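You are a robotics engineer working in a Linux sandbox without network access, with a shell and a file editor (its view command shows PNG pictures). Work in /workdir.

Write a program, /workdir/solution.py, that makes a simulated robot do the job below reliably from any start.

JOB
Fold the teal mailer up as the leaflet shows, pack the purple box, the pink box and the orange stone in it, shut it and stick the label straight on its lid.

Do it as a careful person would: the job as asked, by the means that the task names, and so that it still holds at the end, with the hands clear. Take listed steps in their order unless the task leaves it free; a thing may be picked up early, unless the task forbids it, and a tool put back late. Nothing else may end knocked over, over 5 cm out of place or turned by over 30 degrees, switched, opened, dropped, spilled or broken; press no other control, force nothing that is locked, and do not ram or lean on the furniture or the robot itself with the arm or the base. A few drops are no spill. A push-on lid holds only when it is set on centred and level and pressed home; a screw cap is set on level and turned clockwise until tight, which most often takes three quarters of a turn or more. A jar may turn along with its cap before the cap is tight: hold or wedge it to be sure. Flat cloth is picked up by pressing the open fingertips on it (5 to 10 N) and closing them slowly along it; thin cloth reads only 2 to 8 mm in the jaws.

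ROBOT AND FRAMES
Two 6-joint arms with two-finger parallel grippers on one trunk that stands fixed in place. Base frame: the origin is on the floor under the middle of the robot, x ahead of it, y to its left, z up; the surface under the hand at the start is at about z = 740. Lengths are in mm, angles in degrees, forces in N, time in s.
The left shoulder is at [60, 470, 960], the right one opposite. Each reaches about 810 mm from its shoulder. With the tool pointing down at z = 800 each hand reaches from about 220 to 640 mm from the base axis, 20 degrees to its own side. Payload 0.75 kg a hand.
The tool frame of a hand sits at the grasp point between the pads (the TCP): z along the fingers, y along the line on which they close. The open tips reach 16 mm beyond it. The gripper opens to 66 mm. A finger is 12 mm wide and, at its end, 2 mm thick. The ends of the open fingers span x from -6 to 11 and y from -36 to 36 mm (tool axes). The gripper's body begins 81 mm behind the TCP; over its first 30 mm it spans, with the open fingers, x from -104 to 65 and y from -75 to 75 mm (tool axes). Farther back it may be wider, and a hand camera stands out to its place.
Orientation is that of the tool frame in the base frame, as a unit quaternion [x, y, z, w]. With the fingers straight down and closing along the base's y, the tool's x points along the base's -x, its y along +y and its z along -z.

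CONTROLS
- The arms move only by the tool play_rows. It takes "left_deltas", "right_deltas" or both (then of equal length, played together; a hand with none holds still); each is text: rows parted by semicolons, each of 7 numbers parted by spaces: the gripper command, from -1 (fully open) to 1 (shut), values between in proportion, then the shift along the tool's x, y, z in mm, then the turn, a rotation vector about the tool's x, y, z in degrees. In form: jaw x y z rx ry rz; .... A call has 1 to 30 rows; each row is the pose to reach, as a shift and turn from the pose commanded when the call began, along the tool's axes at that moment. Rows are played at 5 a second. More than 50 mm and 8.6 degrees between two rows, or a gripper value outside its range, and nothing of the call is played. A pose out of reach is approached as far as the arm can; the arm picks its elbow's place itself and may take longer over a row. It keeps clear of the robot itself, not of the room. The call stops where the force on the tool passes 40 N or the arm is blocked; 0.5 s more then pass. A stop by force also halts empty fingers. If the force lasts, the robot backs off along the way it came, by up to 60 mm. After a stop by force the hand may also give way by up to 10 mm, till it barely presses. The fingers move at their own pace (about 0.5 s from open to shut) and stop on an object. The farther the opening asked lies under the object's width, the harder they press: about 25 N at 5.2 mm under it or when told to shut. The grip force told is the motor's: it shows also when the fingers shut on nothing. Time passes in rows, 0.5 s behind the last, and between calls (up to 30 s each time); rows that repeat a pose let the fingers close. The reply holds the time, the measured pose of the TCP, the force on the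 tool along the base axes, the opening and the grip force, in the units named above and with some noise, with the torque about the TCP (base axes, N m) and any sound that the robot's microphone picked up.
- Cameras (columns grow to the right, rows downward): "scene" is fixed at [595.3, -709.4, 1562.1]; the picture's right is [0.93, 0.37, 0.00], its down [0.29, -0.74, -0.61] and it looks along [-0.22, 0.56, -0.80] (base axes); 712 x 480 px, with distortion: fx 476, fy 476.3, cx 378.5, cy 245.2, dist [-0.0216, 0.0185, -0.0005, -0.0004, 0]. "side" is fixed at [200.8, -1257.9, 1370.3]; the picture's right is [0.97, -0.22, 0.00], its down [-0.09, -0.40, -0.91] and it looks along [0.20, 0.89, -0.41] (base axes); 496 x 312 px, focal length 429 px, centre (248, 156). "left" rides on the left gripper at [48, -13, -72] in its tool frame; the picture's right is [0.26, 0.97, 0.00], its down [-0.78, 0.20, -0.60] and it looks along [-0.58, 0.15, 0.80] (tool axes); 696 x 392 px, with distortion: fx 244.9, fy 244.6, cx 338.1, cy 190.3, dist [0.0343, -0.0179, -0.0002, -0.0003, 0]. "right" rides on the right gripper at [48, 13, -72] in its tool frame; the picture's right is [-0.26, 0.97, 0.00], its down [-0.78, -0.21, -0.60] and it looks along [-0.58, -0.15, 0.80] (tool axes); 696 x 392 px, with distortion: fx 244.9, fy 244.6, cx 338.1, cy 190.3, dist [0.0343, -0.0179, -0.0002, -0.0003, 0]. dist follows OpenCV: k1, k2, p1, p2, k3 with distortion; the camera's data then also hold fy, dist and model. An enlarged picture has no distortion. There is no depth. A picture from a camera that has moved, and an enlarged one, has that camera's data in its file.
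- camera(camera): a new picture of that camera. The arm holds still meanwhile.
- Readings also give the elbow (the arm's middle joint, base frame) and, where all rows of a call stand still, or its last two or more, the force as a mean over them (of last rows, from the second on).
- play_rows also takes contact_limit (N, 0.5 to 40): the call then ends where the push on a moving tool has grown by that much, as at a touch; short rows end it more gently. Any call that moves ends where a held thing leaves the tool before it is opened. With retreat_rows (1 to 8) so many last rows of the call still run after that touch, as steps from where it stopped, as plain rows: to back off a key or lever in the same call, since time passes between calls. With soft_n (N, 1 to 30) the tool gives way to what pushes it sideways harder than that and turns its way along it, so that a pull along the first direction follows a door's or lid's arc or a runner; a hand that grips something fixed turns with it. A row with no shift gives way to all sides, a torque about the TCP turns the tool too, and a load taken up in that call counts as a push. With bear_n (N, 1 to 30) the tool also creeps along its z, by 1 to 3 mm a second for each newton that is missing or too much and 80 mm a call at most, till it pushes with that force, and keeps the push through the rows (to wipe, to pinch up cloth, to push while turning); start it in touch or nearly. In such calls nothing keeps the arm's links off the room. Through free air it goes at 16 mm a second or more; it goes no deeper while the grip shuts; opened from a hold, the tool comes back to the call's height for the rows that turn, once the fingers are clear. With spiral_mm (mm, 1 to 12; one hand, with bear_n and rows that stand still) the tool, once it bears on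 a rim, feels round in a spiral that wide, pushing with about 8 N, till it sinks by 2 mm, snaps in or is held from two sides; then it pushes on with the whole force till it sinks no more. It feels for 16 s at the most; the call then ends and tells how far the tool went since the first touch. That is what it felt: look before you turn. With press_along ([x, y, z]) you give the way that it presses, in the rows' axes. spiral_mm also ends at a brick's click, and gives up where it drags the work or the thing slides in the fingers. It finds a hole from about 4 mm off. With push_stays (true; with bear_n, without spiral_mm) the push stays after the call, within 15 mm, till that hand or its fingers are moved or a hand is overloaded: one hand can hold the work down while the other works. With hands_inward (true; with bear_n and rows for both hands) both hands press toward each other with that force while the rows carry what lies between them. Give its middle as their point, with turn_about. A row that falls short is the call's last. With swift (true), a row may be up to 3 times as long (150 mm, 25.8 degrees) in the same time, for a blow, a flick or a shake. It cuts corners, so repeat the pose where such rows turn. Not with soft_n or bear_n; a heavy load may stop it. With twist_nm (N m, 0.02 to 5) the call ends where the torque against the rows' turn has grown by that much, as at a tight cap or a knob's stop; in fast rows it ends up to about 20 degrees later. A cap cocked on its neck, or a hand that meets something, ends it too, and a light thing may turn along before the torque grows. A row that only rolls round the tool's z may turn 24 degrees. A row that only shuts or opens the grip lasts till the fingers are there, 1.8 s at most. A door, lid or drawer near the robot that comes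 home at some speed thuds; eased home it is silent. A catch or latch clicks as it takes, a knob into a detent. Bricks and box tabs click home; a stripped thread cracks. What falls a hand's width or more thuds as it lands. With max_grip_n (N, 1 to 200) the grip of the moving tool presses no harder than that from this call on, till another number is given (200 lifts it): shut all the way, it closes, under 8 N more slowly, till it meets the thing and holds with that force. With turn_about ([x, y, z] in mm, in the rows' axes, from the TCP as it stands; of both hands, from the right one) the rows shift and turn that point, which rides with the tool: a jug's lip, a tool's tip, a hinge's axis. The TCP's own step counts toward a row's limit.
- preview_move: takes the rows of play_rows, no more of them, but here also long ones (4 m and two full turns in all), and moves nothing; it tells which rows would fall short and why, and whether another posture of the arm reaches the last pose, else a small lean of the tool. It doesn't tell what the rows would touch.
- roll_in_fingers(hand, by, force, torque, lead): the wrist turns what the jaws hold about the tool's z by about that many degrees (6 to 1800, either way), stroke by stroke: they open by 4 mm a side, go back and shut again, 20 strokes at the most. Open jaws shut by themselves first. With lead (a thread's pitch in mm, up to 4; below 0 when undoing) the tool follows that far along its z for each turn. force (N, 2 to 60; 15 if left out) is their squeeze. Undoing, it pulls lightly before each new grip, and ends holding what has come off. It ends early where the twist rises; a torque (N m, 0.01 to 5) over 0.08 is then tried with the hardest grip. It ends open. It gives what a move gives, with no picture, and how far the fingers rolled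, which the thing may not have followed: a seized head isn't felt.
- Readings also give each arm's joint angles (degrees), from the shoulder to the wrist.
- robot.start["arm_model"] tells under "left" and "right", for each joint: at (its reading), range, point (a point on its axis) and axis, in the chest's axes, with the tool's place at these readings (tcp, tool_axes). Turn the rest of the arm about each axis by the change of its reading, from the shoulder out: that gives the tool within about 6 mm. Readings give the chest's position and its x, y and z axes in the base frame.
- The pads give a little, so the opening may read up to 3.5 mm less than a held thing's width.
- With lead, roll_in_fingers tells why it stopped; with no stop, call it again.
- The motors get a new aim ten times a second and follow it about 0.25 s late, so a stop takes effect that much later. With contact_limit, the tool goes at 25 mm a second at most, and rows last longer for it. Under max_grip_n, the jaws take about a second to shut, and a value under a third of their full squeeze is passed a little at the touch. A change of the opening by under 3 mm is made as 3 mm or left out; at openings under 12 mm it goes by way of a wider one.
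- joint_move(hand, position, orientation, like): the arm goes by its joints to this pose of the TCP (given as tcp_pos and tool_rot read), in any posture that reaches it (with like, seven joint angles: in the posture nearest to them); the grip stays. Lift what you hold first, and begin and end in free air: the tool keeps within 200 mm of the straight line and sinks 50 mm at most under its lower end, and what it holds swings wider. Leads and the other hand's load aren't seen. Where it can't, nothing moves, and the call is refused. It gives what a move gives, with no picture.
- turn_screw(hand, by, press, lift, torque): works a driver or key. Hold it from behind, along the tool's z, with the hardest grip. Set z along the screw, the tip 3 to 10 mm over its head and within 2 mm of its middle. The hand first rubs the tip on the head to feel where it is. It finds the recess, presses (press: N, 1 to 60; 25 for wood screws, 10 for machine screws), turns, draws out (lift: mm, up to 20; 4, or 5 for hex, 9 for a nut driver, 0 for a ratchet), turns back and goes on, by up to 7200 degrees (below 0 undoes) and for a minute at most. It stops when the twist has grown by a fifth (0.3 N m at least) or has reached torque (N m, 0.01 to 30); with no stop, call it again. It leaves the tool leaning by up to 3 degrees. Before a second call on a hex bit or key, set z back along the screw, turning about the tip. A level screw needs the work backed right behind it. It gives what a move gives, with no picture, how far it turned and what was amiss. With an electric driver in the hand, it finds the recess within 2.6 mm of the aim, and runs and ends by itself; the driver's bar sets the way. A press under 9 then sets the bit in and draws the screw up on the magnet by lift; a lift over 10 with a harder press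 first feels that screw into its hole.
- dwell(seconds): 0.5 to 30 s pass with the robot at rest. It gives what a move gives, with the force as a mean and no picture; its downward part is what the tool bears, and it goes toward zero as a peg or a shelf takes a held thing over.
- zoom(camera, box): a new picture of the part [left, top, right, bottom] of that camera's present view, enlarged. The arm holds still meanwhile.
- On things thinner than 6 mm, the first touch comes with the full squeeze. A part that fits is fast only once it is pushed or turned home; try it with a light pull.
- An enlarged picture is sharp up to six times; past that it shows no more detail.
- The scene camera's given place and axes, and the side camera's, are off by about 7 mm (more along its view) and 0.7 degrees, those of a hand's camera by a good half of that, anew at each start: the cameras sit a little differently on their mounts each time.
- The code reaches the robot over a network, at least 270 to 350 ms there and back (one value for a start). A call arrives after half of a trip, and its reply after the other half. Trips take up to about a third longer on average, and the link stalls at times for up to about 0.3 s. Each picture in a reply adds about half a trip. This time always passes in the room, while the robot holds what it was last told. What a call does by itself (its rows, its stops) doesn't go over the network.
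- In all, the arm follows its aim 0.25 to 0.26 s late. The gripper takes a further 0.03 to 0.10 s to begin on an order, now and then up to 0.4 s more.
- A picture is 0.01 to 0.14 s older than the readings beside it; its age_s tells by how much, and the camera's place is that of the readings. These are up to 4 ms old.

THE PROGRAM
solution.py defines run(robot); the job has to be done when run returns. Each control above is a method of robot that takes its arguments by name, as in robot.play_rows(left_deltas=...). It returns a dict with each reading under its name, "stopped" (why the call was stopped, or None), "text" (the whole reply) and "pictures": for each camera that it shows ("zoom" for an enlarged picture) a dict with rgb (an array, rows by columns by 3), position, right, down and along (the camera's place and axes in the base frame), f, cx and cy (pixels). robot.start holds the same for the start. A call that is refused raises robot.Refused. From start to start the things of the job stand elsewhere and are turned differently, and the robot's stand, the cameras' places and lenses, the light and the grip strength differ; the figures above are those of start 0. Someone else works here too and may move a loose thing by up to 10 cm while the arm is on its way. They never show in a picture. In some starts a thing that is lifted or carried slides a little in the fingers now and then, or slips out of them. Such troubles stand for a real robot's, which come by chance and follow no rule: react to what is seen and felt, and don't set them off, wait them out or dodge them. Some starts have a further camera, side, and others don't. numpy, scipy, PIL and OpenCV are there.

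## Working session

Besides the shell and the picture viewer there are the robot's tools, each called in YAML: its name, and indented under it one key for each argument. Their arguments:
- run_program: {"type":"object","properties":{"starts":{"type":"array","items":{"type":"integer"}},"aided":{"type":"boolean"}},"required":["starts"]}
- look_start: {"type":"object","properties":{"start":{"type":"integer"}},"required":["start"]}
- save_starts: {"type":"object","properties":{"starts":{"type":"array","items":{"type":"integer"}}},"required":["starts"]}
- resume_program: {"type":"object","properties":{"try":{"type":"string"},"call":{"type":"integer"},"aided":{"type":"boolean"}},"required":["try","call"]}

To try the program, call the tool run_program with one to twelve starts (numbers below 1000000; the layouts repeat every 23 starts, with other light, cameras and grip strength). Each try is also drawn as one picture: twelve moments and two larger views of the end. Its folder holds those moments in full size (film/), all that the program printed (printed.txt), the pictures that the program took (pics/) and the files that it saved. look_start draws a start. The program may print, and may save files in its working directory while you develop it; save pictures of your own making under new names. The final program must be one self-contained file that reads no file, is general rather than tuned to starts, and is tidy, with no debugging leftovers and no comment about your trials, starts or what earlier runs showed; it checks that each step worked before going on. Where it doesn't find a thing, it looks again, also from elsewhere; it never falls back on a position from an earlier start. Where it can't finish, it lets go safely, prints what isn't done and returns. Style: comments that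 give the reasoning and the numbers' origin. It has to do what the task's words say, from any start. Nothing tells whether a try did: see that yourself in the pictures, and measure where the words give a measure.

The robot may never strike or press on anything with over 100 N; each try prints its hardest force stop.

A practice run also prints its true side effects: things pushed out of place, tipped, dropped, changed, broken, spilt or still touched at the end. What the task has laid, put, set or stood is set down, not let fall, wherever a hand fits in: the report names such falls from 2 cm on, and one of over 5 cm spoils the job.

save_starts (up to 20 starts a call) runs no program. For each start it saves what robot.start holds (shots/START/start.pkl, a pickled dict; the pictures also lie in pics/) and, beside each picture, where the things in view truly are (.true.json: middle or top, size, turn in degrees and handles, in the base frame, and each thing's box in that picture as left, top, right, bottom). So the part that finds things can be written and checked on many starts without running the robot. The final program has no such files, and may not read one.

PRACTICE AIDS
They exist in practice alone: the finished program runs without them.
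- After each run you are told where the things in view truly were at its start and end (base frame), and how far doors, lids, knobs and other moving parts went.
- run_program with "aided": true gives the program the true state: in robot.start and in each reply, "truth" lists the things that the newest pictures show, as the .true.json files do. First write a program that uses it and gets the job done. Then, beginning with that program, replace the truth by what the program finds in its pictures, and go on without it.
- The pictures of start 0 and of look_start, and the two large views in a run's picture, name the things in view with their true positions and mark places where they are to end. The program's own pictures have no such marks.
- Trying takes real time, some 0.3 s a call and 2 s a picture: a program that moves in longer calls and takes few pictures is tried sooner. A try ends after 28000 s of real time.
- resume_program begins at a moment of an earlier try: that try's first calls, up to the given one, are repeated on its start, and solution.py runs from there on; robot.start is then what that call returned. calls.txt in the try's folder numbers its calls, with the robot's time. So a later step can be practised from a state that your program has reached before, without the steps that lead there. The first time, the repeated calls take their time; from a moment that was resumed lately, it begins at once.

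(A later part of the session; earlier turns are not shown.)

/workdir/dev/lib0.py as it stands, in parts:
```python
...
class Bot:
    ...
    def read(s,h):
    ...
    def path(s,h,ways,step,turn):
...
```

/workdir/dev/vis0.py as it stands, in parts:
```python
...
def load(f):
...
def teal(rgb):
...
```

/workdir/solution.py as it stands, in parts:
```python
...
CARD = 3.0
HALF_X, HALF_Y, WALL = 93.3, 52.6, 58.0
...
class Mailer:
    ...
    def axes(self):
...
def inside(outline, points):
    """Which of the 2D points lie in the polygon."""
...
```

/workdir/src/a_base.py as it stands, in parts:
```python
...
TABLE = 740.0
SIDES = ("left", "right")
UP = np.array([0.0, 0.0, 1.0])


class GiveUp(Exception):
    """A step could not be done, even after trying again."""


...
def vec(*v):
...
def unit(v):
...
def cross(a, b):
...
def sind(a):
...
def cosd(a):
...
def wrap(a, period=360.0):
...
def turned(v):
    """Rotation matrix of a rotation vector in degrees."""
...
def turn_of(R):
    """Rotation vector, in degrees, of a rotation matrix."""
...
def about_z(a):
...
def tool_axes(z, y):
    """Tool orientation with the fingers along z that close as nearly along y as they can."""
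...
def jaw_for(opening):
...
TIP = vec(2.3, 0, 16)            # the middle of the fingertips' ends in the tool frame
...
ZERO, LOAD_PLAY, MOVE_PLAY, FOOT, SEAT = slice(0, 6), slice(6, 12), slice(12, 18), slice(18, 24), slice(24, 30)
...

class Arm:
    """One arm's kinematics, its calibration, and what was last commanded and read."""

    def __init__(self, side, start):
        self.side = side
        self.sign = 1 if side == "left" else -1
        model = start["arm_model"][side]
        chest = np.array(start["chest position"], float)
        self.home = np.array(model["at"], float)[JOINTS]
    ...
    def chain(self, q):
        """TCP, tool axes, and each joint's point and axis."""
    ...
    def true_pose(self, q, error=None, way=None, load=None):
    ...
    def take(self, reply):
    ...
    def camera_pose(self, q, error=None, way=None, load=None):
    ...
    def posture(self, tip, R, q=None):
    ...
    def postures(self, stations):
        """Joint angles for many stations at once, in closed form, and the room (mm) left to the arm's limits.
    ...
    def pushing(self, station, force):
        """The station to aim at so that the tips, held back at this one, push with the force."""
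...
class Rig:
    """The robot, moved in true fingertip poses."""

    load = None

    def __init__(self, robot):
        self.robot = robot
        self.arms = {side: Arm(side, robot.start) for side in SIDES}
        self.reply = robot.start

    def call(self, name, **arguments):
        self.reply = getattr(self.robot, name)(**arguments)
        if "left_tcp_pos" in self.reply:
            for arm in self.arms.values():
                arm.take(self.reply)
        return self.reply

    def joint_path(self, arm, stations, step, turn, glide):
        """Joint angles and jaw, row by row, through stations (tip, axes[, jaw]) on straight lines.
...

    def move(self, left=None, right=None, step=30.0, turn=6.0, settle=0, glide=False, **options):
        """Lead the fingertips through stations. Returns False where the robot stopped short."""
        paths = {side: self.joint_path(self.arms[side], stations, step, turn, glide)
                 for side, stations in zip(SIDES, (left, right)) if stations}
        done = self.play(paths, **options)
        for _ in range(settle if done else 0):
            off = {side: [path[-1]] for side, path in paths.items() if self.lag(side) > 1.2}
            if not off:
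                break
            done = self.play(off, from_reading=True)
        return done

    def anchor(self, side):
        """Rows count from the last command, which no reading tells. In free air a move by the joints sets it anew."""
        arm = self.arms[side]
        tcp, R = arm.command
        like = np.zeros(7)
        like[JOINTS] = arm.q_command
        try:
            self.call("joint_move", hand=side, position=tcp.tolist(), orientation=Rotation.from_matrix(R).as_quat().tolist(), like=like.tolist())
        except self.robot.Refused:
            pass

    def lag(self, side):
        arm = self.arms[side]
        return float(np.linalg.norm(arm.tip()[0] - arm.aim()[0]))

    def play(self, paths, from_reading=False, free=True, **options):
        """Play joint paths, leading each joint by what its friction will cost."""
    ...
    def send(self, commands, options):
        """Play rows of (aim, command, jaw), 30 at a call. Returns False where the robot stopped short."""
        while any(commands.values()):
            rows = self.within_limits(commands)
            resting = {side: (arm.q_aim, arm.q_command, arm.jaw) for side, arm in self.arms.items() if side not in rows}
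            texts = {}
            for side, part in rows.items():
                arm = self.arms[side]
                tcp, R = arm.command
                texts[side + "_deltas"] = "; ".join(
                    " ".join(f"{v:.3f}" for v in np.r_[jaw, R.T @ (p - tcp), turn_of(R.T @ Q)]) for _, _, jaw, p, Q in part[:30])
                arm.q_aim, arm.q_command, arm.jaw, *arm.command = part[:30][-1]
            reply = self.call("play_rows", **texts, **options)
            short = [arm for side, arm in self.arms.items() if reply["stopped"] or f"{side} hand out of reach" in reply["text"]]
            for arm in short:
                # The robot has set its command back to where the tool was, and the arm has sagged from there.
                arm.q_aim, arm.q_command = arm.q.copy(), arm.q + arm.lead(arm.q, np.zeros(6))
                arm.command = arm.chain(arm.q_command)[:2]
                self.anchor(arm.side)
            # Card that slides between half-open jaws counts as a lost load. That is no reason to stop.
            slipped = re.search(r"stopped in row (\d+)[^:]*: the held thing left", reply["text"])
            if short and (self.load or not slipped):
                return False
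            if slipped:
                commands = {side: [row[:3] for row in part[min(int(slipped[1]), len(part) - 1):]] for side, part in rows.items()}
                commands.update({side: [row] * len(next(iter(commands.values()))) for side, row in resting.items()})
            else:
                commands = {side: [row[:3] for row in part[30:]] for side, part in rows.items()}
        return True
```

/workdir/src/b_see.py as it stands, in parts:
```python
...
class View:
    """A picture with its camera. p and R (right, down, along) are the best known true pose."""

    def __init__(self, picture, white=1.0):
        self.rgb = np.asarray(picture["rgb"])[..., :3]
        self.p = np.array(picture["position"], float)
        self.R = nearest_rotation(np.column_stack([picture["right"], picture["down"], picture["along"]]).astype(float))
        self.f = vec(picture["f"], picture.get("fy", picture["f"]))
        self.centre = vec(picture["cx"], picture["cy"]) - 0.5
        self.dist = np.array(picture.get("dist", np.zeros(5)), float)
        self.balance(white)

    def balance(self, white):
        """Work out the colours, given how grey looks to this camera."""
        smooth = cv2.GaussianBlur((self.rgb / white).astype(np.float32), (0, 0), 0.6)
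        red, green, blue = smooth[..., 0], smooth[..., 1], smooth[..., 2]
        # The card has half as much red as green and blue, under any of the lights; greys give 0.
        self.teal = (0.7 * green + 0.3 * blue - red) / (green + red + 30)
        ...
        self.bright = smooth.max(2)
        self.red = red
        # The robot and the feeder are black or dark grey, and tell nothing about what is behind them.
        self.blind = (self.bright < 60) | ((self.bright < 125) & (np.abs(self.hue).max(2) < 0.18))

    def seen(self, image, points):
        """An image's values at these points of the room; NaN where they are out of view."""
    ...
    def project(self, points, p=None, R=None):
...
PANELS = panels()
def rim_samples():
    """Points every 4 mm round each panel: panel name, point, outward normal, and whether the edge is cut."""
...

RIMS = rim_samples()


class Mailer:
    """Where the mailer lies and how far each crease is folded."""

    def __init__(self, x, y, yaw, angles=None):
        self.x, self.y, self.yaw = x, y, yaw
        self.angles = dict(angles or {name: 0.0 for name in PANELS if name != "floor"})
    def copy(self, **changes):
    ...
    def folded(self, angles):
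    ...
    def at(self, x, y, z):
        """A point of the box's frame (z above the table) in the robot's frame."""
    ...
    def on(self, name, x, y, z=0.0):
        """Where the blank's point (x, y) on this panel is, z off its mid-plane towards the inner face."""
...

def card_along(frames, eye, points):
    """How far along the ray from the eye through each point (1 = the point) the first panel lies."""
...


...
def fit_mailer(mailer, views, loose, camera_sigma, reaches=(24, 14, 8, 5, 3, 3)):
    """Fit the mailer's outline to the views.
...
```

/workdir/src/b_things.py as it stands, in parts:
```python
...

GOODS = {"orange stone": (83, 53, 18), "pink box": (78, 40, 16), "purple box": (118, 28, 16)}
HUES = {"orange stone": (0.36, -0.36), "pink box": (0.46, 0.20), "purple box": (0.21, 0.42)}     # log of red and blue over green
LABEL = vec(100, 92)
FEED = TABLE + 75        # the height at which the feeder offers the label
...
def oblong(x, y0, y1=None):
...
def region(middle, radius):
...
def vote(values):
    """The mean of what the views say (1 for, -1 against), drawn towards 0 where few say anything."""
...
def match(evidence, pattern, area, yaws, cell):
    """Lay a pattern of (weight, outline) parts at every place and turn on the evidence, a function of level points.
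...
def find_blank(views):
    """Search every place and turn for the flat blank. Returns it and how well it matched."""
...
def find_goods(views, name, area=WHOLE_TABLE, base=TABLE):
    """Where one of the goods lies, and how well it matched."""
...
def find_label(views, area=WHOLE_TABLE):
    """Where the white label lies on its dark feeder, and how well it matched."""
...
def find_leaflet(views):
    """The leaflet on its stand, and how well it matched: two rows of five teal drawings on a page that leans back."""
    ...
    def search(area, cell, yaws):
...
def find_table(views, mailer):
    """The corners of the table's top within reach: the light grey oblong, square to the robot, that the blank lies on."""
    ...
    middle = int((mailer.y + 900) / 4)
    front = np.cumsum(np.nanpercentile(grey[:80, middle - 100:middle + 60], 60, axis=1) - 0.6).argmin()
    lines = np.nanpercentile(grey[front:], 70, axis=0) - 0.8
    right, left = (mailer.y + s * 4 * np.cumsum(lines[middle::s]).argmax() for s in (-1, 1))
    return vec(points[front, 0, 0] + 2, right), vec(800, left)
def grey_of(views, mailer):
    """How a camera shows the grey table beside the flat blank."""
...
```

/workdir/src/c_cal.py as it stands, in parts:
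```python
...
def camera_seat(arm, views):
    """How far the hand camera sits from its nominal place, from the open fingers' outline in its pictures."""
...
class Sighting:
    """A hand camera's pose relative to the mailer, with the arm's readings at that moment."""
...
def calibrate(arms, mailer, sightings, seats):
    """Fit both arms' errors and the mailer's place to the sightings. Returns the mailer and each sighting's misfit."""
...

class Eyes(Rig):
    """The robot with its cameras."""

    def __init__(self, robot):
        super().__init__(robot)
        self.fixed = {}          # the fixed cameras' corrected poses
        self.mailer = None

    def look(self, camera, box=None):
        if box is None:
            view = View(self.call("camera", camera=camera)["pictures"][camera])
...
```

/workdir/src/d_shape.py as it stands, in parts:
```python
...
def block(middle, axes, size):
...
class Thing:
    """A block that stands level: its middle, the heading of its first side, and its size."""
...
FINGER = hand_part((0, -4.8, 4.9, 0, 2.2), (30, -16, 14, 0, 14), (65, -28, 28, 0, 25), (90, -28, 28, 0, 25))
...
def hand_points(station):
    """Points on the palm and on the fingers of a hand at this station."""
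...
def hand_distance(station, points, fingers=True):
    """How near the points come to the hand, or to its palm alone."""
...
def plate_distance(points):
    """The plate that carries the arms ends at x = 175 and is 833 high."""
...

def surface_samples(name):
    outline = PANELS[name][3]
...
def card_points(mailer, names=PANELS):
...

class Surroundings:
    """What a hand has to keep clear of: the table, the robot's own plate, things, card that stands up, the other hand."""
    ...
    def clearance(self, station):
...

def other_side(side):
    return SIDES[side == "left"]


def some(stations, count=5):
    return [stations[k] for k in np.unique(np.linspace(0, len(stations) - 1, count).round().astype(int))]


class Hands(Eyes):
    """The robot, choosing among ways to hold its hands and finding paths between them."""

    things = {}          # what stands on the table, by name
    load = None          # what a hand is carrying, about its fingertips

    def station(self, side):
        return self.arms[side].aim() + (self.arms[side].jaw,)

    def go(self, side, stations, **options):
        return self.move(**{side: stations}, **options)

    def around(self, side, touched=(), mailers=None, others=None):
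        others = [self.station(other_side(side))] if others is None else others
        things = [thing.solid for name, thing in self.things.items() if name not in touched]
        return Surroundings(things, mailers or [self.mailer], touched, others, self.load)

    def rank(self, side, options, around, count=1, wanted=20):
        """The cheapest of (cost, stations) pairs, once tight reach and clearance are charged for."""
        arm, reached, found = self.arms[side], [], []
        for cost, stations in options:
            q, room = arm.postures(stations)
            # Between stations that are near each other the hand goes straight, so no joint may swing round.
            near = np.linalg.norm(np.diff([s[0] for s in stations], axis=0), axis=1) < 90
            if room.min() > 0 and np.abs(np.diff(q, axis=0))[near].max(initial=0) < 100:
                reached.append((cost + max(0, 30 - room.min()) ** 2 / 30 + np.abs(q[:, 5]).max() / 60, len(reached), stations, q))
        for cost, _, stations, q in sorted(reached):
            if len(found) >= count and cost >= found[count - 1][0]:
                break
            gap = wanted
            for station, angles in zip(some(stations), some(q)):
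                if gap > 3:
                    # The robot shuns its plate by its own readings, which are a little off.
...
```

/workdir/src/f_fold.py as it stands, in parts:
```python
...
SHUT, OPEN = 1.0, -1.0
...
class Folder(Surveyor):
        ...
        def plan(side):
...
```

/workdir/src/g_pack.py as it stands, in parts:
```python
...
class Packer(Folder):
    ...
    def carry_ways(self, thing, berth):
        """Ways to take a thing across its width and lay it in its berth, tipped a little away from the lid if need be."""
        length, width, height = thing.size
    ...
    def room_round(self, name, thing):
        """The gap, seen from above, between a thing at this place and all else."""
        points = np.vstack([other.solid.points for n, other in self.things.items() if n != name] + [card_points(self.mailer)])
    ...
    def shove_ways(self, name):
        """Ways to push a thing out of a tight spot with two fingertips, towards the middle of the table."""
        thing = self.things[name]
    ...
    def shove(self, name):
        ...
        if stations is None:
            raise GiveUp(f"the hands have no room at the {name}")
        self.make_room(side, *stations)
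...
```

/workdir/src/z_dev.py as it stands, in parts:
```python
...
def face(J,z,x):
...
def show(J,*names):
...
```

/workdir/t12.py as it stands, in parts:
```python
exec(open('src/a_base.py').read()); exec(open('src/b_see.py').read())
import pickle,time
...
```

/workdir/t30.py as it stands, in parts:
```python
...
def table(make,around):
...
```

View /workdir/m.png

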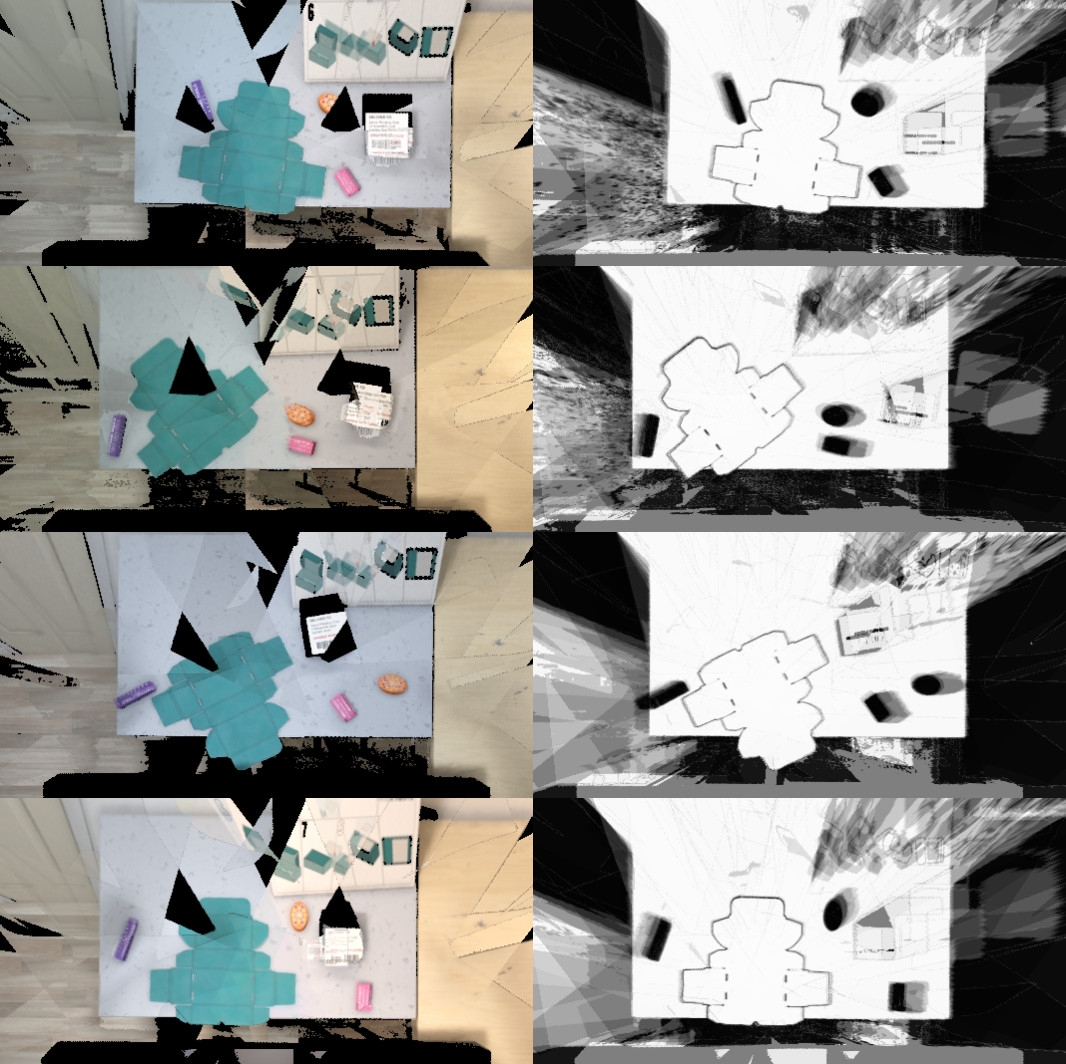

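```bash
cd /workdir; cp -r src src_old1; python3 - <<'E'
import re
def sub(f,a,b,n=1):
    s=open(f).read(); assert a in s,(f,a); open(f,'w').write(s.replace(a,b) if n==0 else s.replace(a,b,n))
f='src/a_base.py'
sub(f,'''class GiveUp(Exception):
    """A step could not be done, even after trying again."""''','''class Trouble(Exception):
    """A step has not worked."""''')
sub(f,'GiveUp','Trouble',0)
sub(f,'''    load = None

    def __init__(self, robot):
        self.robot = robot
        self.arms = {side: Arm(side, robot.start) for side in SIDES}
        self.reply = robot.start
''','''    def __init__(self, robot):
        self.robot = robot
        self.arms = {side: Arm(side, robot.start) for side in SIDES}
        self.reply = robot.start
        self.load = None         # what a hand is carrying, as a solid about its fingertips
        self.clicks = 0
''')
sub(f,'''                arm.take(self.reply)
        return self.reply''','''                arm.take(self.reply)
        self.clicks += str(self.reply.get("heard")).count("click")
        return self.reply''')
s=open(f).read(); a=s.index('    def move(self, left'); b=s.index('    def anchor')
s=s[:a]+'''    def go(self, side, stations, step=30.0, turn=6.0, settle=False, glide=False, **options):
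        """Lead a hand's fingertips through stations."""
        self.play(side, self.joint_path(self.arms[side], stations, step, turn, glide), settle, **options)

'''+s[b:]
a=s.index('    def lag(self')
s=s[:a]+'''    def play(self, side, path, settle=False, from_reading=False, free=True, **options):
        """Play a joint path, leading each joint by what its friction will cost. In free air that lead is learnt on."""
        arm, commands = self.arms[side], []
        last = arm.q - arm.error[MOVE_PLAY] * arm.way if from_reading else arm.q_aim
        lead, way, run = arm.q_command - last, np.zeros(6), np.zeros(6)
        for q, jaw in path:
            change = q - last
            moving = np.abs(change) > 0.06
            run = np.where(moving, np.where(np.sign(change) == way, run, 0) + np.abs(change), run)
            way = np.where(moving, np.sign(change), way)
            last = np.where(moving, q, last)
            lead = np.where(moving, arm.lead(q, way) + arm.error[MOVE_PLAY] * way, lead)
            commands.append((q, last + lead, jaw))
        self.send(arm, commands, options)
        if free:
            way *= run > 1.5
            surprise = np.clip(arm.q_command - arm.q - arm.lead(arm.q, way), -0.5, 0.5)
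            arm.extra_lead += 0.12 * surprise * np.array([way < 0, way > 0])
        if settle and np.linalg.norm(arm.tip()[0] - arm.aim()[0]) > 1.2:
            self.play(side, path[-1:], from_reading=True)

    @staticmethod
    def within_limits(arm, commands):
        """Rows as (aim, command, jaw, TCP, axes), split where a step would pass 50 mm or 8.6 degrees."""
        rows = [(arm.q_aim, arm.q_command, arm.jaw, *arm.command)]
        for aim, command, jaw in commands:
            old_aim, old, _, old_tcp, old_R = rows[-1]
            tcp, R = arm.chain(command)[:2]
            swing = turn_of(old_R.T @ R)
            parts = int(np.ceil(max(1, np.linalg.norm(tcp - old_tcp) / 44, np.linalg.norm(swing) / 7.6)))
            rows += [(old_aim + f * (aim - old_aim), old + f * (command - old), jaw, old_tcp + f * (tcp - old_tcp), old_R @ turned(f * swing))
                     for f in np.arange(1, parts + 1) / parts]
        return rows[1:]

    def send(self, arm, commands, options):
        """Play rows of (aim, command, jaw), 30 at a call."""
        while commands:
            rows, (tcp, R) = self.within_limits(arm, commands), arm.command
            text = "; ".join(" ".join(f"{v:.3f}" for v in np.r_[jaw, R.T @ (p - tcp), turn_of(R.T @ Q)]) for _, _, jaw, p, Q in rows[:30])
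            arm.q_aim, arm.q_command, arm.jaw, *arm.command = rows[:30][-1]
            reply = self.call("play_rows", **{arm.side + "_deltas": text}, **options)
            short = [each for each in self.arms.values() if reply["stopped"] or f"{each.side} hand out of reach" in reply["text"]]
            for each in short:
                # The robot has set its command back to where the tool was, and the arm has sagged from there.
                each.q_aim, each.q_command = each.q.copy(), each.q + each.lead(each.q, np.zeros(6))
                each.command = each.chain(each.q_command)[:2]
                self.anchor(each.side)
            # Card that slides between half-open jaws counts as a lost load. That is no reason to stop.
            slipped = re.search(r"stopped in row (\\d+)[^:]*: the held thing left", reply["text"])
            if short and (self.load or not slipped):
                raise Trouble(f"the {arm.side} arm stopped short: {reply['stopped'] or 'out of reach'}")
            commands = [row[:3] for row in rows[min(int(slipped[1]), len(rows) - 1) if slipped else 30:]]
'''
open(f,'w').write(s)

f='src/b_see.py'
sub(f,'''RIMS = rim_samples()

''','''RIMS = rim_samples()


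def branch(name):
    """A panel with all that hang on it."""
    return [name] + [n for child, (parent, *_) in PANELS.items() if parent == name for n in branch(child)]

''')
s=open('src/d_shape.py').read(); a=s.index('def surface_samples'); b=s.index('class Surroundings')
moved=s[a:b]; open('src/d_shape.py','w').write(s[:a]+s[b:])
sub(f,'def card_along(',moved+'def card_along(')
sub(f,'''np.abs(self.hue).max(2) < 0.18))
''','''np.abs(self.hue).max(2) < 0.18))
        self.card = np.where(self.teal > 0.12, 1.0, -1.0 * ~self.blind).astype(np.float32)
''')
sub(f,'''    def __init__(self, picture, white=1.0):
''','''    def __init__(self, picture, white=1.0):
        self.readings = None     # of a hand camera: the side, its joint angles and the way they last moved
''')
open(f,'a').write('''

def search_mailer(mailer, views):
    """The place within 130 mm and 45 degrees of the expected one where most of the card's surface looks teal."""
    shifts = np.stack(np.meshgrid(*[np.arange(-128.0, 129, 8)] * 2, [0]), -1).reshape(-1, 1, 3)
    best = (-np.inf, None)
    for turn in range(-44, 45, 4):
        points = card_points(mailer.copy(yaw=mailer.yaw + turn))[::6] + shifts
        score = sum(np.nan_to_num(view.seen(view.card, points)).mean(1) for view in views)
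        dx, dy, _ = shifts[score.argmax(), 0]
        best = max(best, (score.max(), mailer.copy(x=mailer.x + dx, y=mailer.y + dy, yaw=mailer.yaw + turn)), key=lambda b: b[0])
    return best[1]


def silhouette(view, mailer, names):
    mask, frames = np.zeros(view.card.shape, np.uint8), mailer.frames()
    for name in names:
        R, t = frames[name]
        cv2.fillPoly(mask, [np.round(np.clip(view.project(RIMS[name][0] @ R.T + t), -2000, 2000)).astype(np.int32)], 1)
    return mask


def scan_crease(mailer, views, name):
    """The mailer with this crease at the angle at which its panels best fill the teal that the others leave over."""
    spare = [view.card * (1 - silhouette(view, mailer, [n for n in PANELS if n not in branch(name)])) for view in views]

    def score(angle):
        # Where the views cannot tell, two pixels a degree keep the expected angle.
        shape = mailer.folded({name: angle})
        return sum((image * silhouette(view, shape, branch(name))).sum() for view, image in zip(views, spare)) - 2 * abs(angle - mailer.angles[name])

    return mailer.folded({name: max([mailer.angles[name], *range(0, 121, 3)], key=score)})
''')

f='src/b_things.py'
sub(f,'''    lines = np.nanpercentile(grey[front:], 70, axis=0) - 0.8
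''','''    lines = np.percentile(np.nan_to_num(grey[front:], nan=1), 70, axis=0) - 0.8
''')
sub(f,'''    front = np.cumsum(np.nanpercentile(grey[:80, middle - 100:middle + 60], 60, axis=1) - 0.6).argmin()''',
'''    rows = [np.percentile(row[np.isfinite(row)], 60) for row in grey[:80, max(0, middle - 100):middle + 60]]
    front = np.cumsum(np.subtract(rows, 0.6)).argmin()''')

f='src/c_cal.py'
s=open(f).read(); s=s[:s.index('class Eyes')].rstrip()+'\n'; open(f,'w').write(s)

f='src/d_shape.py'
s=open(f).read(); s=s[:s.index('def other_side')]
s+='''def other_side(side):
    return SIDES[side == "left"]


def some(stations, count=5):
    return [stations[k] for k in np.unique(np.linspace(0, len(stations) - 1, count).round().astype(int))]


def cheapest(plans):
    """Of plans that begin with their cost."""
    return min(plans, key=lambda plan: plan[0], default=(np.inf, None, None, None))


def leaning(out, lean, slant=0.0, roll=0.0):
    """Tool axes: the fingers down and closing along out, the wrist leaning towards out, then slanted round it."""
    return turned(out * slant) @ tool_axes(-UP * cosd(lean) - out * sind(lean), out) @ about_z(roll)


def low_corner(R, width=2.2):
    """How far a fingertip's lowest corner lies under its middle."""
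    return 5 * abs(R[2, 0]) + width * abs(R[2, 1])


def backed(station, distance, jaw=None):
    """The station drawn back along the fingers."""
    return station[0] - distance * station[1][:, 2], station[1], station[2] if jaw is None else jaw


def raised(station, height):
    return (station[0] + UP * height,) + tuple(station[1:])


class Hands(Rig):
    """The robot, choosing among ways to hold its hands and finding paths between them.

    A station is the place of the fingertips, the tool's axes and the jaw. A way is a cost and a list of stations."""

    def __init__(self, robot):
        super().__init__(robot)
        self.mailer = None
        self.things = {}         # what else stands on the table, by name

    def station(self, side):
        return self.arms[side].aim() + (self.arms[side].jaw,)

    def around(self, side, touched=(), mailers=None, others=None):
        others = [self.station(other_side(side))] if others is None else others
        things = [thing.solid for name, thing in self.things.items() if name not in touched]
        return Surroundings(things, mailers or [self.mailer or Mailer(400, 0, -90)], touched, others, self.load)

    def rank(self, side, ways, around, count=1, wanted=20):
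        """The cheapest ways, once tight reach and a clearance of less than wanted (mm) are charged for."""
        arm, reached, found = self.arms[side], [], []
        for cost, stations in ways:
            q, room = arm.postures(stations)
            # Between stations that are near each other the hand goes straight, so no joint may swing round.
            near = np.linalg.norm(np.diff([s[0] for s in stations], axis=0), axis=1) < 90
            if room.min() > 0 and np.abs(np.diff(q, axis=0))[near].max(initial=0) < 100:
                reached.append((cost + max(0, 30 - room.min()) ** 2 / 30 + np.abs(q[:, 5]).max() / 60, len(reached), stations, q))
        for cost, _, stations, q in sorted(reached):
            if len(found) >= count and cost >= found[count - 1][0]:
                break
            gap = wanted
            for station, angles in zip(some(stations), some(q)):
                if gap > 3:
                    # The robot shuns its plate by its own readings, which are a little off.
                    tcp, R = arm.chain(angles)[:2]
                    gap = min(gap, around.clearance(station), plate_distance(np.vstack(hand_points((tcp + R @ TIP, R, station[2])))) - 3)
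            if gap > 3:
                found = sorted(found + [(cost + (wanted - gap) ** 2 / 6, stations)], key=lambda f: f[0])
        return found[:count]

    def best(self, side, ways, around, wanted=20):
        return (self.rank(side, ways, around, 1, wanted) or [(np.inf, None)])[0]

    def choose(self, side, ways, around, purpose):
        stations = self.best(side, ways, around)[1]
        if stations is None:
            raise Trouble(f"the {side} hand has no room to {purpose}")
        return stations

    def either(self, ways, touched, mailer=None, wanted=20):
        """The cost, the hand and the stations of the cheapest way that either hand has alone."""
        ways = list(ways)
        plans = {side: self.best(side, ways, self.around(side, touched, [mailer or self.mailer], []), wanted) for side in SIDES}
        return cheapest((cost, side, stations) for side, (cost, stations) in plans.items())

    def pair(self, side, ways, touched, helps, held, mailers):
        """The cost, the hand and its stations, and the other hand's, which stays at the end of its way to help.

        Loose goods are left out of account, as they can be put aside."""
        found, helps = (np.inf, side, None, None), list(helps)
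        for cost, work in self.rank(side, ways, self.around(side, [*touched, *GOODS], mailers[:1], []), 20):
            if cost < found[0]:
                more, hold = self.best(other_side(side), helps, self.around(other_side(side), [*held, *GOODS], mailers, some(work)))
                found = cheapest([found, (cost + more, side, work, hold)])
        return found

    def travel(self, side, goal, settle=False):
        """Go from one free place to another by the joints, over whatever stands between."""
        arm, around, start = self.arms[side], self.around(side), self.station(side)
        enough = min(25, around.clearance(start) - 2, around.clearance(goal) - 2)
        paths = []
        for height in (0, 40, 80, 130, 190, 250):
            ends = []
            for tip, R, jaw in (start, goal):
                above = [(tip + UP * height + unit((arm.points[1] - tip) * (1, 1, 0)) * back, R, jaw) for back in range(0, height + 1, 20)]
                ends.append(above[np.argmax(np.minimum(arm.postures(above)[1], 3))])
            q = arm.postures([start] + ends + [goal])[0]
            rows = []
            for a, b, jaw in zip(q, q[1:], (start[2], goal[2], goal[2])):
                count = int(np.ceil(np.abs((b - a) / (3, 3, 4, 7, 6, 7)).max() + 1e-6))
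                rows += [(a + (b - a) * f, jaw) for f in np.arange(1, count + 1) / count]
            poses = [arm.true_pose(q, way=np.zeros(6)) + (jaw,) for q, jaw in rows[::2]]
            paths.append((min(around.clearance((tcp + R @ TIP, R, jaw)) for tcp, R, jaw in poses), rows))
            if paths[-1][0] >= enough:
                break
        rows = max(paths, key=lambda path: path[0])[1]
        rows[-1] = (arm.posture(*goal[:2], rows[-1][0])[0], goal[2])
        self.play(side, rows, settle)

    def rest(self, side):
        """The hand's station beside the work, high and out of the way."""
        return vec(300, 400 * self.arms[side].sign, 1000), tool_axes(-UP, vec(0, 1, 0)), OPEN

    def park(self, side):
        if np.linalg.norm(self.station(side)[0] - self.rest(side)[0]) > 5:
            self.travel(side, self.rest(side))

    def approach(self, side, stations):
        """Bring a hand to the first of its stations, after sending the other aside if that one is near any."""
        other = self.station(other_side(side))
        if min(np.linalg.norm(other[0] - s[0]) for s in stations) < 330:
            self.park(other_side(side))
        self.travel(side, stations[0])
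'''
open(f,'w').write(s)
sub('src/a_base.py','UP = np.array([0.0, 0.0, 1.0])\n','UP = np.array([0.0, 0.0, 1.0])\nSHUT, OPEN = 1.0, -1.0\n')
E
cat > src/e_survey.py <<'E'


# ---------------------------------------------------------------- getting to know the scene

class Surveyor(Hands):
    def __init__(self, robot):
        super().__init__(robot)
        self.white = {}          # how grey looks to each hand camera
        self.table = None        # its near right and far left corner

    def look(self, camera):
        view = View(self.call("camera", camera=camera)["pictures"][camera], self.white.get(camera, 1.0))
        if camera in SIDES:
            arm = self.arms[camera]
            view.readings = camera, arm.q.copy(), arm.way.copy()
            view.p, view.R = arm.camera_pose(arm.q)
        return view

    def peer_ways(self, side, target, distance, slant):
        """Ways to look at a spot from so many degrees off the vertical. It shows in the part of the picture that the fingers leave free."""
        arm = self.arms[side]
        out = unit((target - arm.points[0]) * (1, 1, 0))
        for lean, roll, more in itertools.product((-10, 0, 15, 30, 45), range(-180, 180, 20), (0, 60, 120)):
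            R = tool_axes(out * sind(lean) - UP * cosd(lean), cross(UP, out)) @ about_z(roll)
            sight = R @ arm.lens_axes @ vec(0, -sind(12), cosd(12))
            cost = abs(np.degrees(np.arccos(-sight[2])) - slant) / 2 + slant * abs(roll) / 400 + more / 6
            yield cost, [(target - (distance + more) * sight + R @ (TIP - arm.lens), R, SHUT)]

    def peer(self, side, target, distance, slant=0):
        self.travel(side, *self.choose(side, self.peer_ways(side, target, distance, slant), self.around(side), "look"))
        return self.look(side)

    def overlook(self, distance):
        """Pictures of the whole table from above."""
        views = []
        for side in SIDES:
            self.park(other_side(side))
            views += [self.peer(side, vec(x, y * self.arms[side].sign, TABLE), distance) for x, y in ((350, 420), (520, 370), (520, 130), (330, 130))]
        self.park(side)
        return views

    def take_stock(self, views):
        """Note where the things stand. Returns the names of those that these views do not show."""
        for side in SIDES:
            own = [view for view in views if view.readings[0] == side]
            for view in own:
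                view.p, view.R = self.arms[side].camera_pose(view.readings[1], way=view.readings[2])
            self.white[side] = grey_of(own, self.mailer)
            for view in own:
                view.balance(self.white[side])
        self.table = find_table(views, self.mailer)
        found = {name: find_goods(views, name, self.table) for name in GOODS}
        found["label"] = max((find_label([view], self.table) for view in views), key=lambda f: f[1])
        found["leaflet"] = find_leaflet(views)
        self.things = {name: thing for name, (thing, score) in found.items() if score > FOUND}
        if "label" in self.things:
            self.things["feeder"] = feeder_of(self.things["label"])
        return [name for name in (*GOODS, "label") if name not in self.things]

    def calibrate_arm(self, side, sightings, seats):
        """Look at the flat blank from postures like those of the work, and fit the arm's errors to what is seen."""
        arm, views, misfit = self.arms[side], [], []
        middle = self.mailer.at(0, 20, 0)
        out = unit((middle - arm.points[0]) * (1, 1, 0))
        across = cross(UP, out) * arm.sign
        # How far short of the blank's middle and how high the fingertips are, their lean out and across, and their roll.
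        for short, height, lean, slant, roll in ((90, 230, 5, 0, 0), (60, 150, 15, -20, 40), (60, 110, 35, -25, 0), (20, 110, 35, 25, 10),
                                                 (50, 120, 10, 30, -50), (40, 100, 25, 0, -100), (100, 90, 0, 0, 50)):
            R = tool_axes(out * np.tan(np.radians(lean)) + across * np.tan(np.radians(slant)) - UP, cross(UP, out)) @ about_z(arm.sign * roll)
            ways = [(abs(more), [(middle - out * (short + more) + UP * height, R, OPEN)]) for more in range(-60, 200, 20)]
            stations = self.best(side, ways, self.around(side), 40)[1]
            if stations:
                self.travel(side, stations[0])
                views.append(self.look(side))
                self.sight(arm, views[-1], sightings)
                if len(views) >= 3:
                    seats[side] = camera_seat(arm, views)
                self.mailer, misfit = calibrate(self.arms, self.mailer, sightings, seats)
        self.park(side)
        # The error model explains sightings of a blank that lay still to about one sigma.
        if sum(s.side == side for s in sightings) < max(5, len(views) - 1) or max(misfit) > 3:
            raise Trouble(f"the {side} hand's pictures of the blank do not agree")

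    def sight(self, arm, view, sightings):
        """Work out from the flat blank's outline where this picture was taken."""
        wide = sum(s.side == arm.side for s in sightings) < 3
        tries = [self.mailer] + ([find_blank([view])[0]] if wide else [])
        fits = [(fit_mailer(m, [view], {}, (12, 4), (40, 28, 20, 14, 8, 5, 3, 3) if wide else (20, 14, 8, 5, 3, 3)), m) for m in tries]
        (_, poses, fit), placed = max(fits, key=lambda f: f[0][2]["good"])
        if fit["good"] >= 60 and fit["share"] > 0.6:
            sightings.append(Sighting(arm, placed, poses[0], fit["information"]))

    def survey(self):
        """Find everything roughly, so as to keep clear of it; calibrate the arms on the blank; then find it exactly."""
        views = self.overlook(480)
        self.mailer = find_blank(views)[0]
        self.take_stock(views)
        sightings, seats = [], {}
        for side in SIDES:
            self.calibrate_arm(side, sightings, seats)
        if self.take_stock(views):
            missing = self.take_stock(self.overlook(400))
            if missing:
                raise Trouble(f"the {missing[0]} is nowhere to be seen")

    def locate(self, *creases, sides=SIDES):
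        """Find the mailer again with these hands' cameras. Any angle is allowed for the named creases."""
        for distance, slant in ((340, 45), (380, 25), (460, 0)):
            views = [self.peer(side, self.mailer.at(0, 30, 30), distance, slant) for side in sides]
            for mailer in (self.mailer, None):
                mailer = mailer or search_mailer(self.mailer, views)
                for name in creases:
                    mailer = scan_crease(mailer, views, name)
                loose = {"x": 15, "y": 15, "yaw": 6, **{name: 4 for name, angle in mailer.angles.items() if abs(angle) > 5 or name in creases}}
                # Calibrated, the cameras are good to 0.7 mm and 0.15 degrees.
                mailer, _, fit = fit_mailer(mailer, views, loose, (0.7, 0.15))
                if fit["share"] > 0.6 and fit["good"] > 50:
                    self.mailer = mailer
                    return
        raise Trouble("the mailer is not to be seen in the shape that it should have")
E
cat >> src/b_things.py <<'E'


def feeder_of(label):
    """The feeder is 120 mm square, and the label overhangs its front by 24 mm."""
    return Thing((*(label.middle + label.axes @ vec(0, 37, 0))[:2], (TABLE + FEED) / 2), label.yaw, (120, 118, FEED - TABLE))
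E
sed -i 's/^WHOLE_TABLE = .*/&\nFOUND = 0.25             # a match that scores less is chance/' src/b_things.py
grep -n "self.move(\|\.lag(" src/*.py
```

```text
(no output)
```

```bash
cd /workdir; python3 - <<'E'
def sub(f,a,b,n=1):
    s=open(f).read(); assert a in s,(f,a); open(f,'w').write(s.replace(a,b) if n==0 else s.replace(a,b,n))
f='src/a_base.py'
sub(f,'''        while commands:
            rows, (tcp, R)''','''        other = self.arms[other_side(arm.side)]
        resting = (other.q_aim, other.q_command, other.jaw)
        while commands:
            rows, (tcp, R)''')
sub(f,'''            commands = [row[:3] for row in rows[min(''','''            if slipped:
                self.send(other, [resting], {})
            commands = [row[:3] for row in rows[min(''')
sub(f,'''class Arm:''','''def other_side(side):
    return SIDES[side == "left"]


class Arm:''')
sub('src/d_shape.py','''def other_side(side):
    return SIDES[side == "left"]


''','')
sub('src/b_things.py','''    """The feeder is 120 mm square, and the label overhangs its front by 24 mm."""
    return Thing((*(label.middle + label.axes @ vec(0, 37, 0))[:2], (TABLE + FEED) / 2), label.yaw, (120, 118, FEED - TABLE))''',
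'''    """The label overhangs the feeder's front."""
    return Thing((*(label.middle + label.axes @ vec(0, 41, 0))[:2], (TABLE + FEED) / 2), label.yaw, (120, 110, FEED - TABLE))''')
E
rm src/g_pack.py src/f_fold.py
cat > src/f_goods.py <<'E'


# ---------------------------------------------------------------- moving the goods

WORKPLACE = Mailer(385, 30, -90)         # where both arms reach all parts of the blank best
GRIPS = {"orange stone": 20, "pink box": 10, "purple box": 10}       # N; the boxes are light cartons


class Porter(Surveyor):
    def on_table(self, points):
        """How far the points stay from the table's edges."""
        near, far = self.table
        return min((points[..., :2] - near).min(), (far - points[..., :2]).min())

    def recognise(self, view, name):
        """Note where this picture shows one of the goods, near its last place. Returns how far it was off, or None."""
        old = self.things[name]
        thing, score = find_goods([view], name, region(old.middle, 130), old.middle[2] - old.size[2] / 2)
        if score > FOUND:
            self.things[name] = thing
            return np.linalg.norm(thing.middle - old.middle) + abs(wrap(thing.yaw - old.yaw, 180))

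    def spot(self, name):
        """Look at one of the goods from near by, and all over the table if it has gone from there."""
        middle = self.things[name].middle
        side = SIDES[int(middle[1] < 0)]
        self.park(other_side(side))
        if self.recognise(self.peer(side, middle, 260, 15), name) is None:
            thing, score = find_goods(self.overlook(420), name)
            if score < FOUND:
                raise Trouble(f"the {name} is nowhere to be seen")
            self.things[name] = thing

    def carry_ways(self, thing, berth):
        """Ways to take a thing across its width and lay it in its berth, tipped a little away from the lid if need be."""
        length, width, height = thing.size
        for slant, lean, roll, along in itertools.product((0, -10, 10, -20, 20, -30, 30), (0, -8, 8), (0, 180), (0, -0.2, 0.2)):
            grip = leaning(vec(0, 1, 0), lean, slant, roll)
            spot = vec(along * length, 0, 5.5 + low_corner(grip, width / 2) - height / 2)
            for spare, end, tip in itertools.product((26, 14), (0, 180), (0, 14)):
                take = (thing.middle + thing.axes @ spot, thing.axes @ grip, jaw_for(width + spare))
                Q = turned(self.mailer.axes[:, 0] * tip) @ berth.axes @ about_z(end)
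                lay = (berth.middle + UP * (np.abs(Q[2]) @ thing.size - height) / 2 + Q @ spot, Q @ grip, jaw_for(width + 6))
                cost = abs(slant) / 8 + 2.5 * abs(lean) + 25 * abs(along) + (26 - spare) / 3 + tip / 3
                yield cost, [raised(take, 70), take, backed(lay, 78), lay]

    def plan_shift(self, name, berth):
        return self.either(self.carry_ways(self.things[name], berth), [name], wanted=10)

    def shift(self, name, berth):
        """Pick one of the goods up and set it down in the berth."""
        # It may be moved while the hand is on its way, so the last look is from right above it.
        for _ in range(5):
            _, side, stations = self.plan_shift(name, berth)
            if stations is None:
                self.shove(name)
                continue
            self.approach(side, stations)
            off = self.recognise(self.look(side), name)
            if off is None:
                self.spot(name)
            elif off < 12:
                break
        else:
            raise Trouble(f"the hands get no hold of the {name}")
        arm, thing = self.arms[side], self.things[name]
        ways = [(cost + np.linalg.norm(turn_of(way[1][1].T @ stations[1][1])) / 4, way) for cost, way in self.carry_ways(thing, berth)]
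        above, take, over, lay = self.best(side, ways, self.around(side, [name], others=[]), 10)[1] or stations
        self.travel(side, above)
        self.go(side, [raised(take, 24)], settle=True)
        self.go(side, [take], step=8)
        self.go(side, [take[:2] + (SHUT,)] * 6, max_grip_n=GRIPS[name])
        if not 10 < arm.opening < thing.size[1] + 8:
            raise Trouble(f"the {name} is not in the jaws")
        self.load = block((thing.middle - take[0]) @ take[1], take[1].T @ thing.axes, thing.size)
        del self.things[name]
        try:
            self.go(side, [raised(take[:2] + (SHUT,), 70)], step=15)
            self.travel(side, over[:2] + (SHUT,))
            self.go(side, [backed(lay, 25, SHUT)], step=15, settle=True)
            if arm.opening < 10:
                raise Trouble(f"the {name} has slipped out of the jaws")
        except Trouble:
            self.things[name] = Thing((*arm.tip()[0][:2], TABLE + thing.size[2] / 2), thing.yaw, thing.size)
            raise
        self.load, self.things[name] = None, berth
        self.go(side, [lay[:2], arm.pushing(lay[:2], -2 * UP)], step=6, free=False)
        self.go(side, [lay] * 3 + [over], step=15, max_grip_n=200)

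    def room_round(self, name, thing):
        """The gap, seen from above, between a thing at this place and all else."""
        points = np.vstack([other.solid.points for n, other in self.things.items() if n != name] + [card_points(self.mailer)])
        return min(thing.gap(points), thing.solid.points[:, 0].min() - 175)

    def shove_ways(self, name):
        """Ways to push a thing out of a tight spot with two fingertips, towards the middle of the table."""
        thing, middle = self.things[name], WORKPLACE.at(0, 0, 0)
        for k, s, distance in itertools.product((0, 1), (1, -1), range(40, 200, 30)):
            way = s * thing.axes[:, k]
            rooms = [self.room_round(name, Thing(thing.middle + way * d, thing.yaw, thing.size)) for d in range(10, distance + 1, 10)]
            gain = np.linalg.norm(thing.middle - middle) - np.linalg.norm(thing.middle + way * distance - middle)
            if gain > -15 and min(rooms) > min(0, self.room_round(name, thing) - 4) and self.on_table(thing.middle + way * distance) > 30:
                for slant, lean, roll in itertools.product((0, -15, 15, -30, 30), (0, -8, 8), (0, 90, 180, 270)):
                    R = leaning(cross(UP, way), lean, slant, roll)
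                    start = thing.middle - way * (thing.size[k] / 2 + 14) + UP * (5 + low_corner(R, 10) - thing.size[2] / 2)
                    shifts = (70 * UP, 0, way * (distance + 9), way * distance, way * distance + 70 * UP)
                    yield (abs(slant) / 8 + abs(lean) / 2 + distance / 10 - gain / 5 - 2 * min(rooms[-1], 60),
                           [(start + shift, R, SHUT if roll % 180 else jaw_for(16)) for shift in shifts])

    def shove(self, name):
        _, side, stations = self.either(self.shove_ways(name), [name], wanted=10)
        if stations is None:
            raise Trouble(f"the hands have no room at the {name}")
        self.approach(side, stations)
        self.go(side, stations[1:], step=12, free=False)
        thing = self.things[name]
        self.things[name] = Thing(thing.middle + stations[3][0] - stations[1][0], thing.yaw, thing.size)
        self.spot(name)

    def put_aside(self, name, points):
        """Move one of the goods clear of these points, and as far out of the way of all later work as it can go."""
        self.spot(name)
        thing, (near, far), workplace, berths = self.things[name], self.table, card_points(WORKPLACE), []
        for x, y, yaw in itertools.product(np.arange(near[0] + 50, 640, 30), np.arange(near[1] + 40, far[1] - 40, 25), (0, 90)):
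            berth = Thing((x, y, thing.middle[2]), yaw, thing.size)
            if berth.gap(points) > 35 and self.on_table(berth.solid.points) > 15 and self.room_round(name, berth) > 20:
                merit = min(berth.gap(workplace), 100) + 2 * min(self.room_round(name, berth), 50)
                berths.append((np.linalg.norm(berth.middle - thing.middle) / 10 - merit, berth))
        berths = [berth for _, berth in sorted(berths, key=lambda b: b[0])]
        for _ in range(3):
            if self.plan_shift(name, self.things[name])[2]:
                break
            self.shove(name)
        berth = next((berth for berth in berths[:40] if self.plan_shift(name, berth)[0] < 25), None)
        if berth is None:
            raise Trouble(f"there is no room to put the {name} aside")
        self.shift(name, berth)

    def clear(self, points):
        """Put aside the goods that lie on the table within 20 mm of these points."""
        points = points[points[:, 2] < TABLE + 45]
        for name in GOODS:
            if len(points) and name in self.things and self.things[name].gap(points) < 20:
                self.put_aside(name, points)
E
cat > src/g_carry.py <<'E'


# ---------------------------------------------------------------- holding and moving the mailer

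TAGS = {"L": -1, "R": 1}
TAG_OF = {"left": "L", "right": "R"}
PIVOT = vec(0, 55, 0)        # the middle of the flat blank


def side_panels(tag):
    """All that makes up a finished side wall."""
    return branch("outer " + tag) + ["front ear " + tag, "back ear " + tag]


def carried(station, name, before, after):
    """The station of a hand that holds this panel, once the mailer has moved or folded."""
    (R, t), (Q, u) = before.frames()[name], after.frames()[name]
    return u + Q @ R.T @ (station[0] - t), Q @ R.T @ station[1], SHUT


def pinch_ways(mailer, name):
    """Ways to take an upright panel from above, 18 mm under its top edge, with the pads in its plane."""
    Q = mailer.frames()[name][0]
    normal, down = Q[:, 2], -Q @ PANELS[name][2]
    spots = [(x, -92) for x in (-60, -28, 28, 60)] if name == "front" else [(TAGS[name[-1]] * 122, 80)]
    for spot, slant, roll in itertools.product(spots, (0, -15, 15, -30, 30), (0, 180)):
        station = (mailer.on(name, *spot), turned(normal * slant) @ tool_axes(down, normal) @ about_z(roll), jaw_for(40))
        yield abs(slant) / 8, [backed(station, 55), station]


def wall_ways(mailer, tag):
    """Ways to take a finished side wall from above."""
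    s = TAGS[tag]
    for along, slant, roll in itertools.product((-10, -25), (16, 8, 24), (0, 180)):
        station = (mailer.at(s * 90, along, 36), leaning(s * mailer.axes[:, 0], 0, s * slant, roll), jaw_for(40))
        yield abs(slant - 16) / 4 + abs(along) / 10, [backed(station, 55), station]


def handles(mailer):
    """What the mailer can be pulled along by: the panels that the hand touches there, and the ways to take hold."""
    walls = [(side_panels(tag), wall_ways(mailer, tag)) for tag in TAGS if mailer.angles["inner " + tag] > 75]
    return walls or [([name], pinch_ways(mailer, name)) for name in ("front", "back ear L", "back ear R") if mailer.angles[name] > 60]


def routes(start, goal):
    """Ways to slide the mailer, shortest first: straight, or by way of a spot where it turns. Yields the mailer at every 15 mm."""
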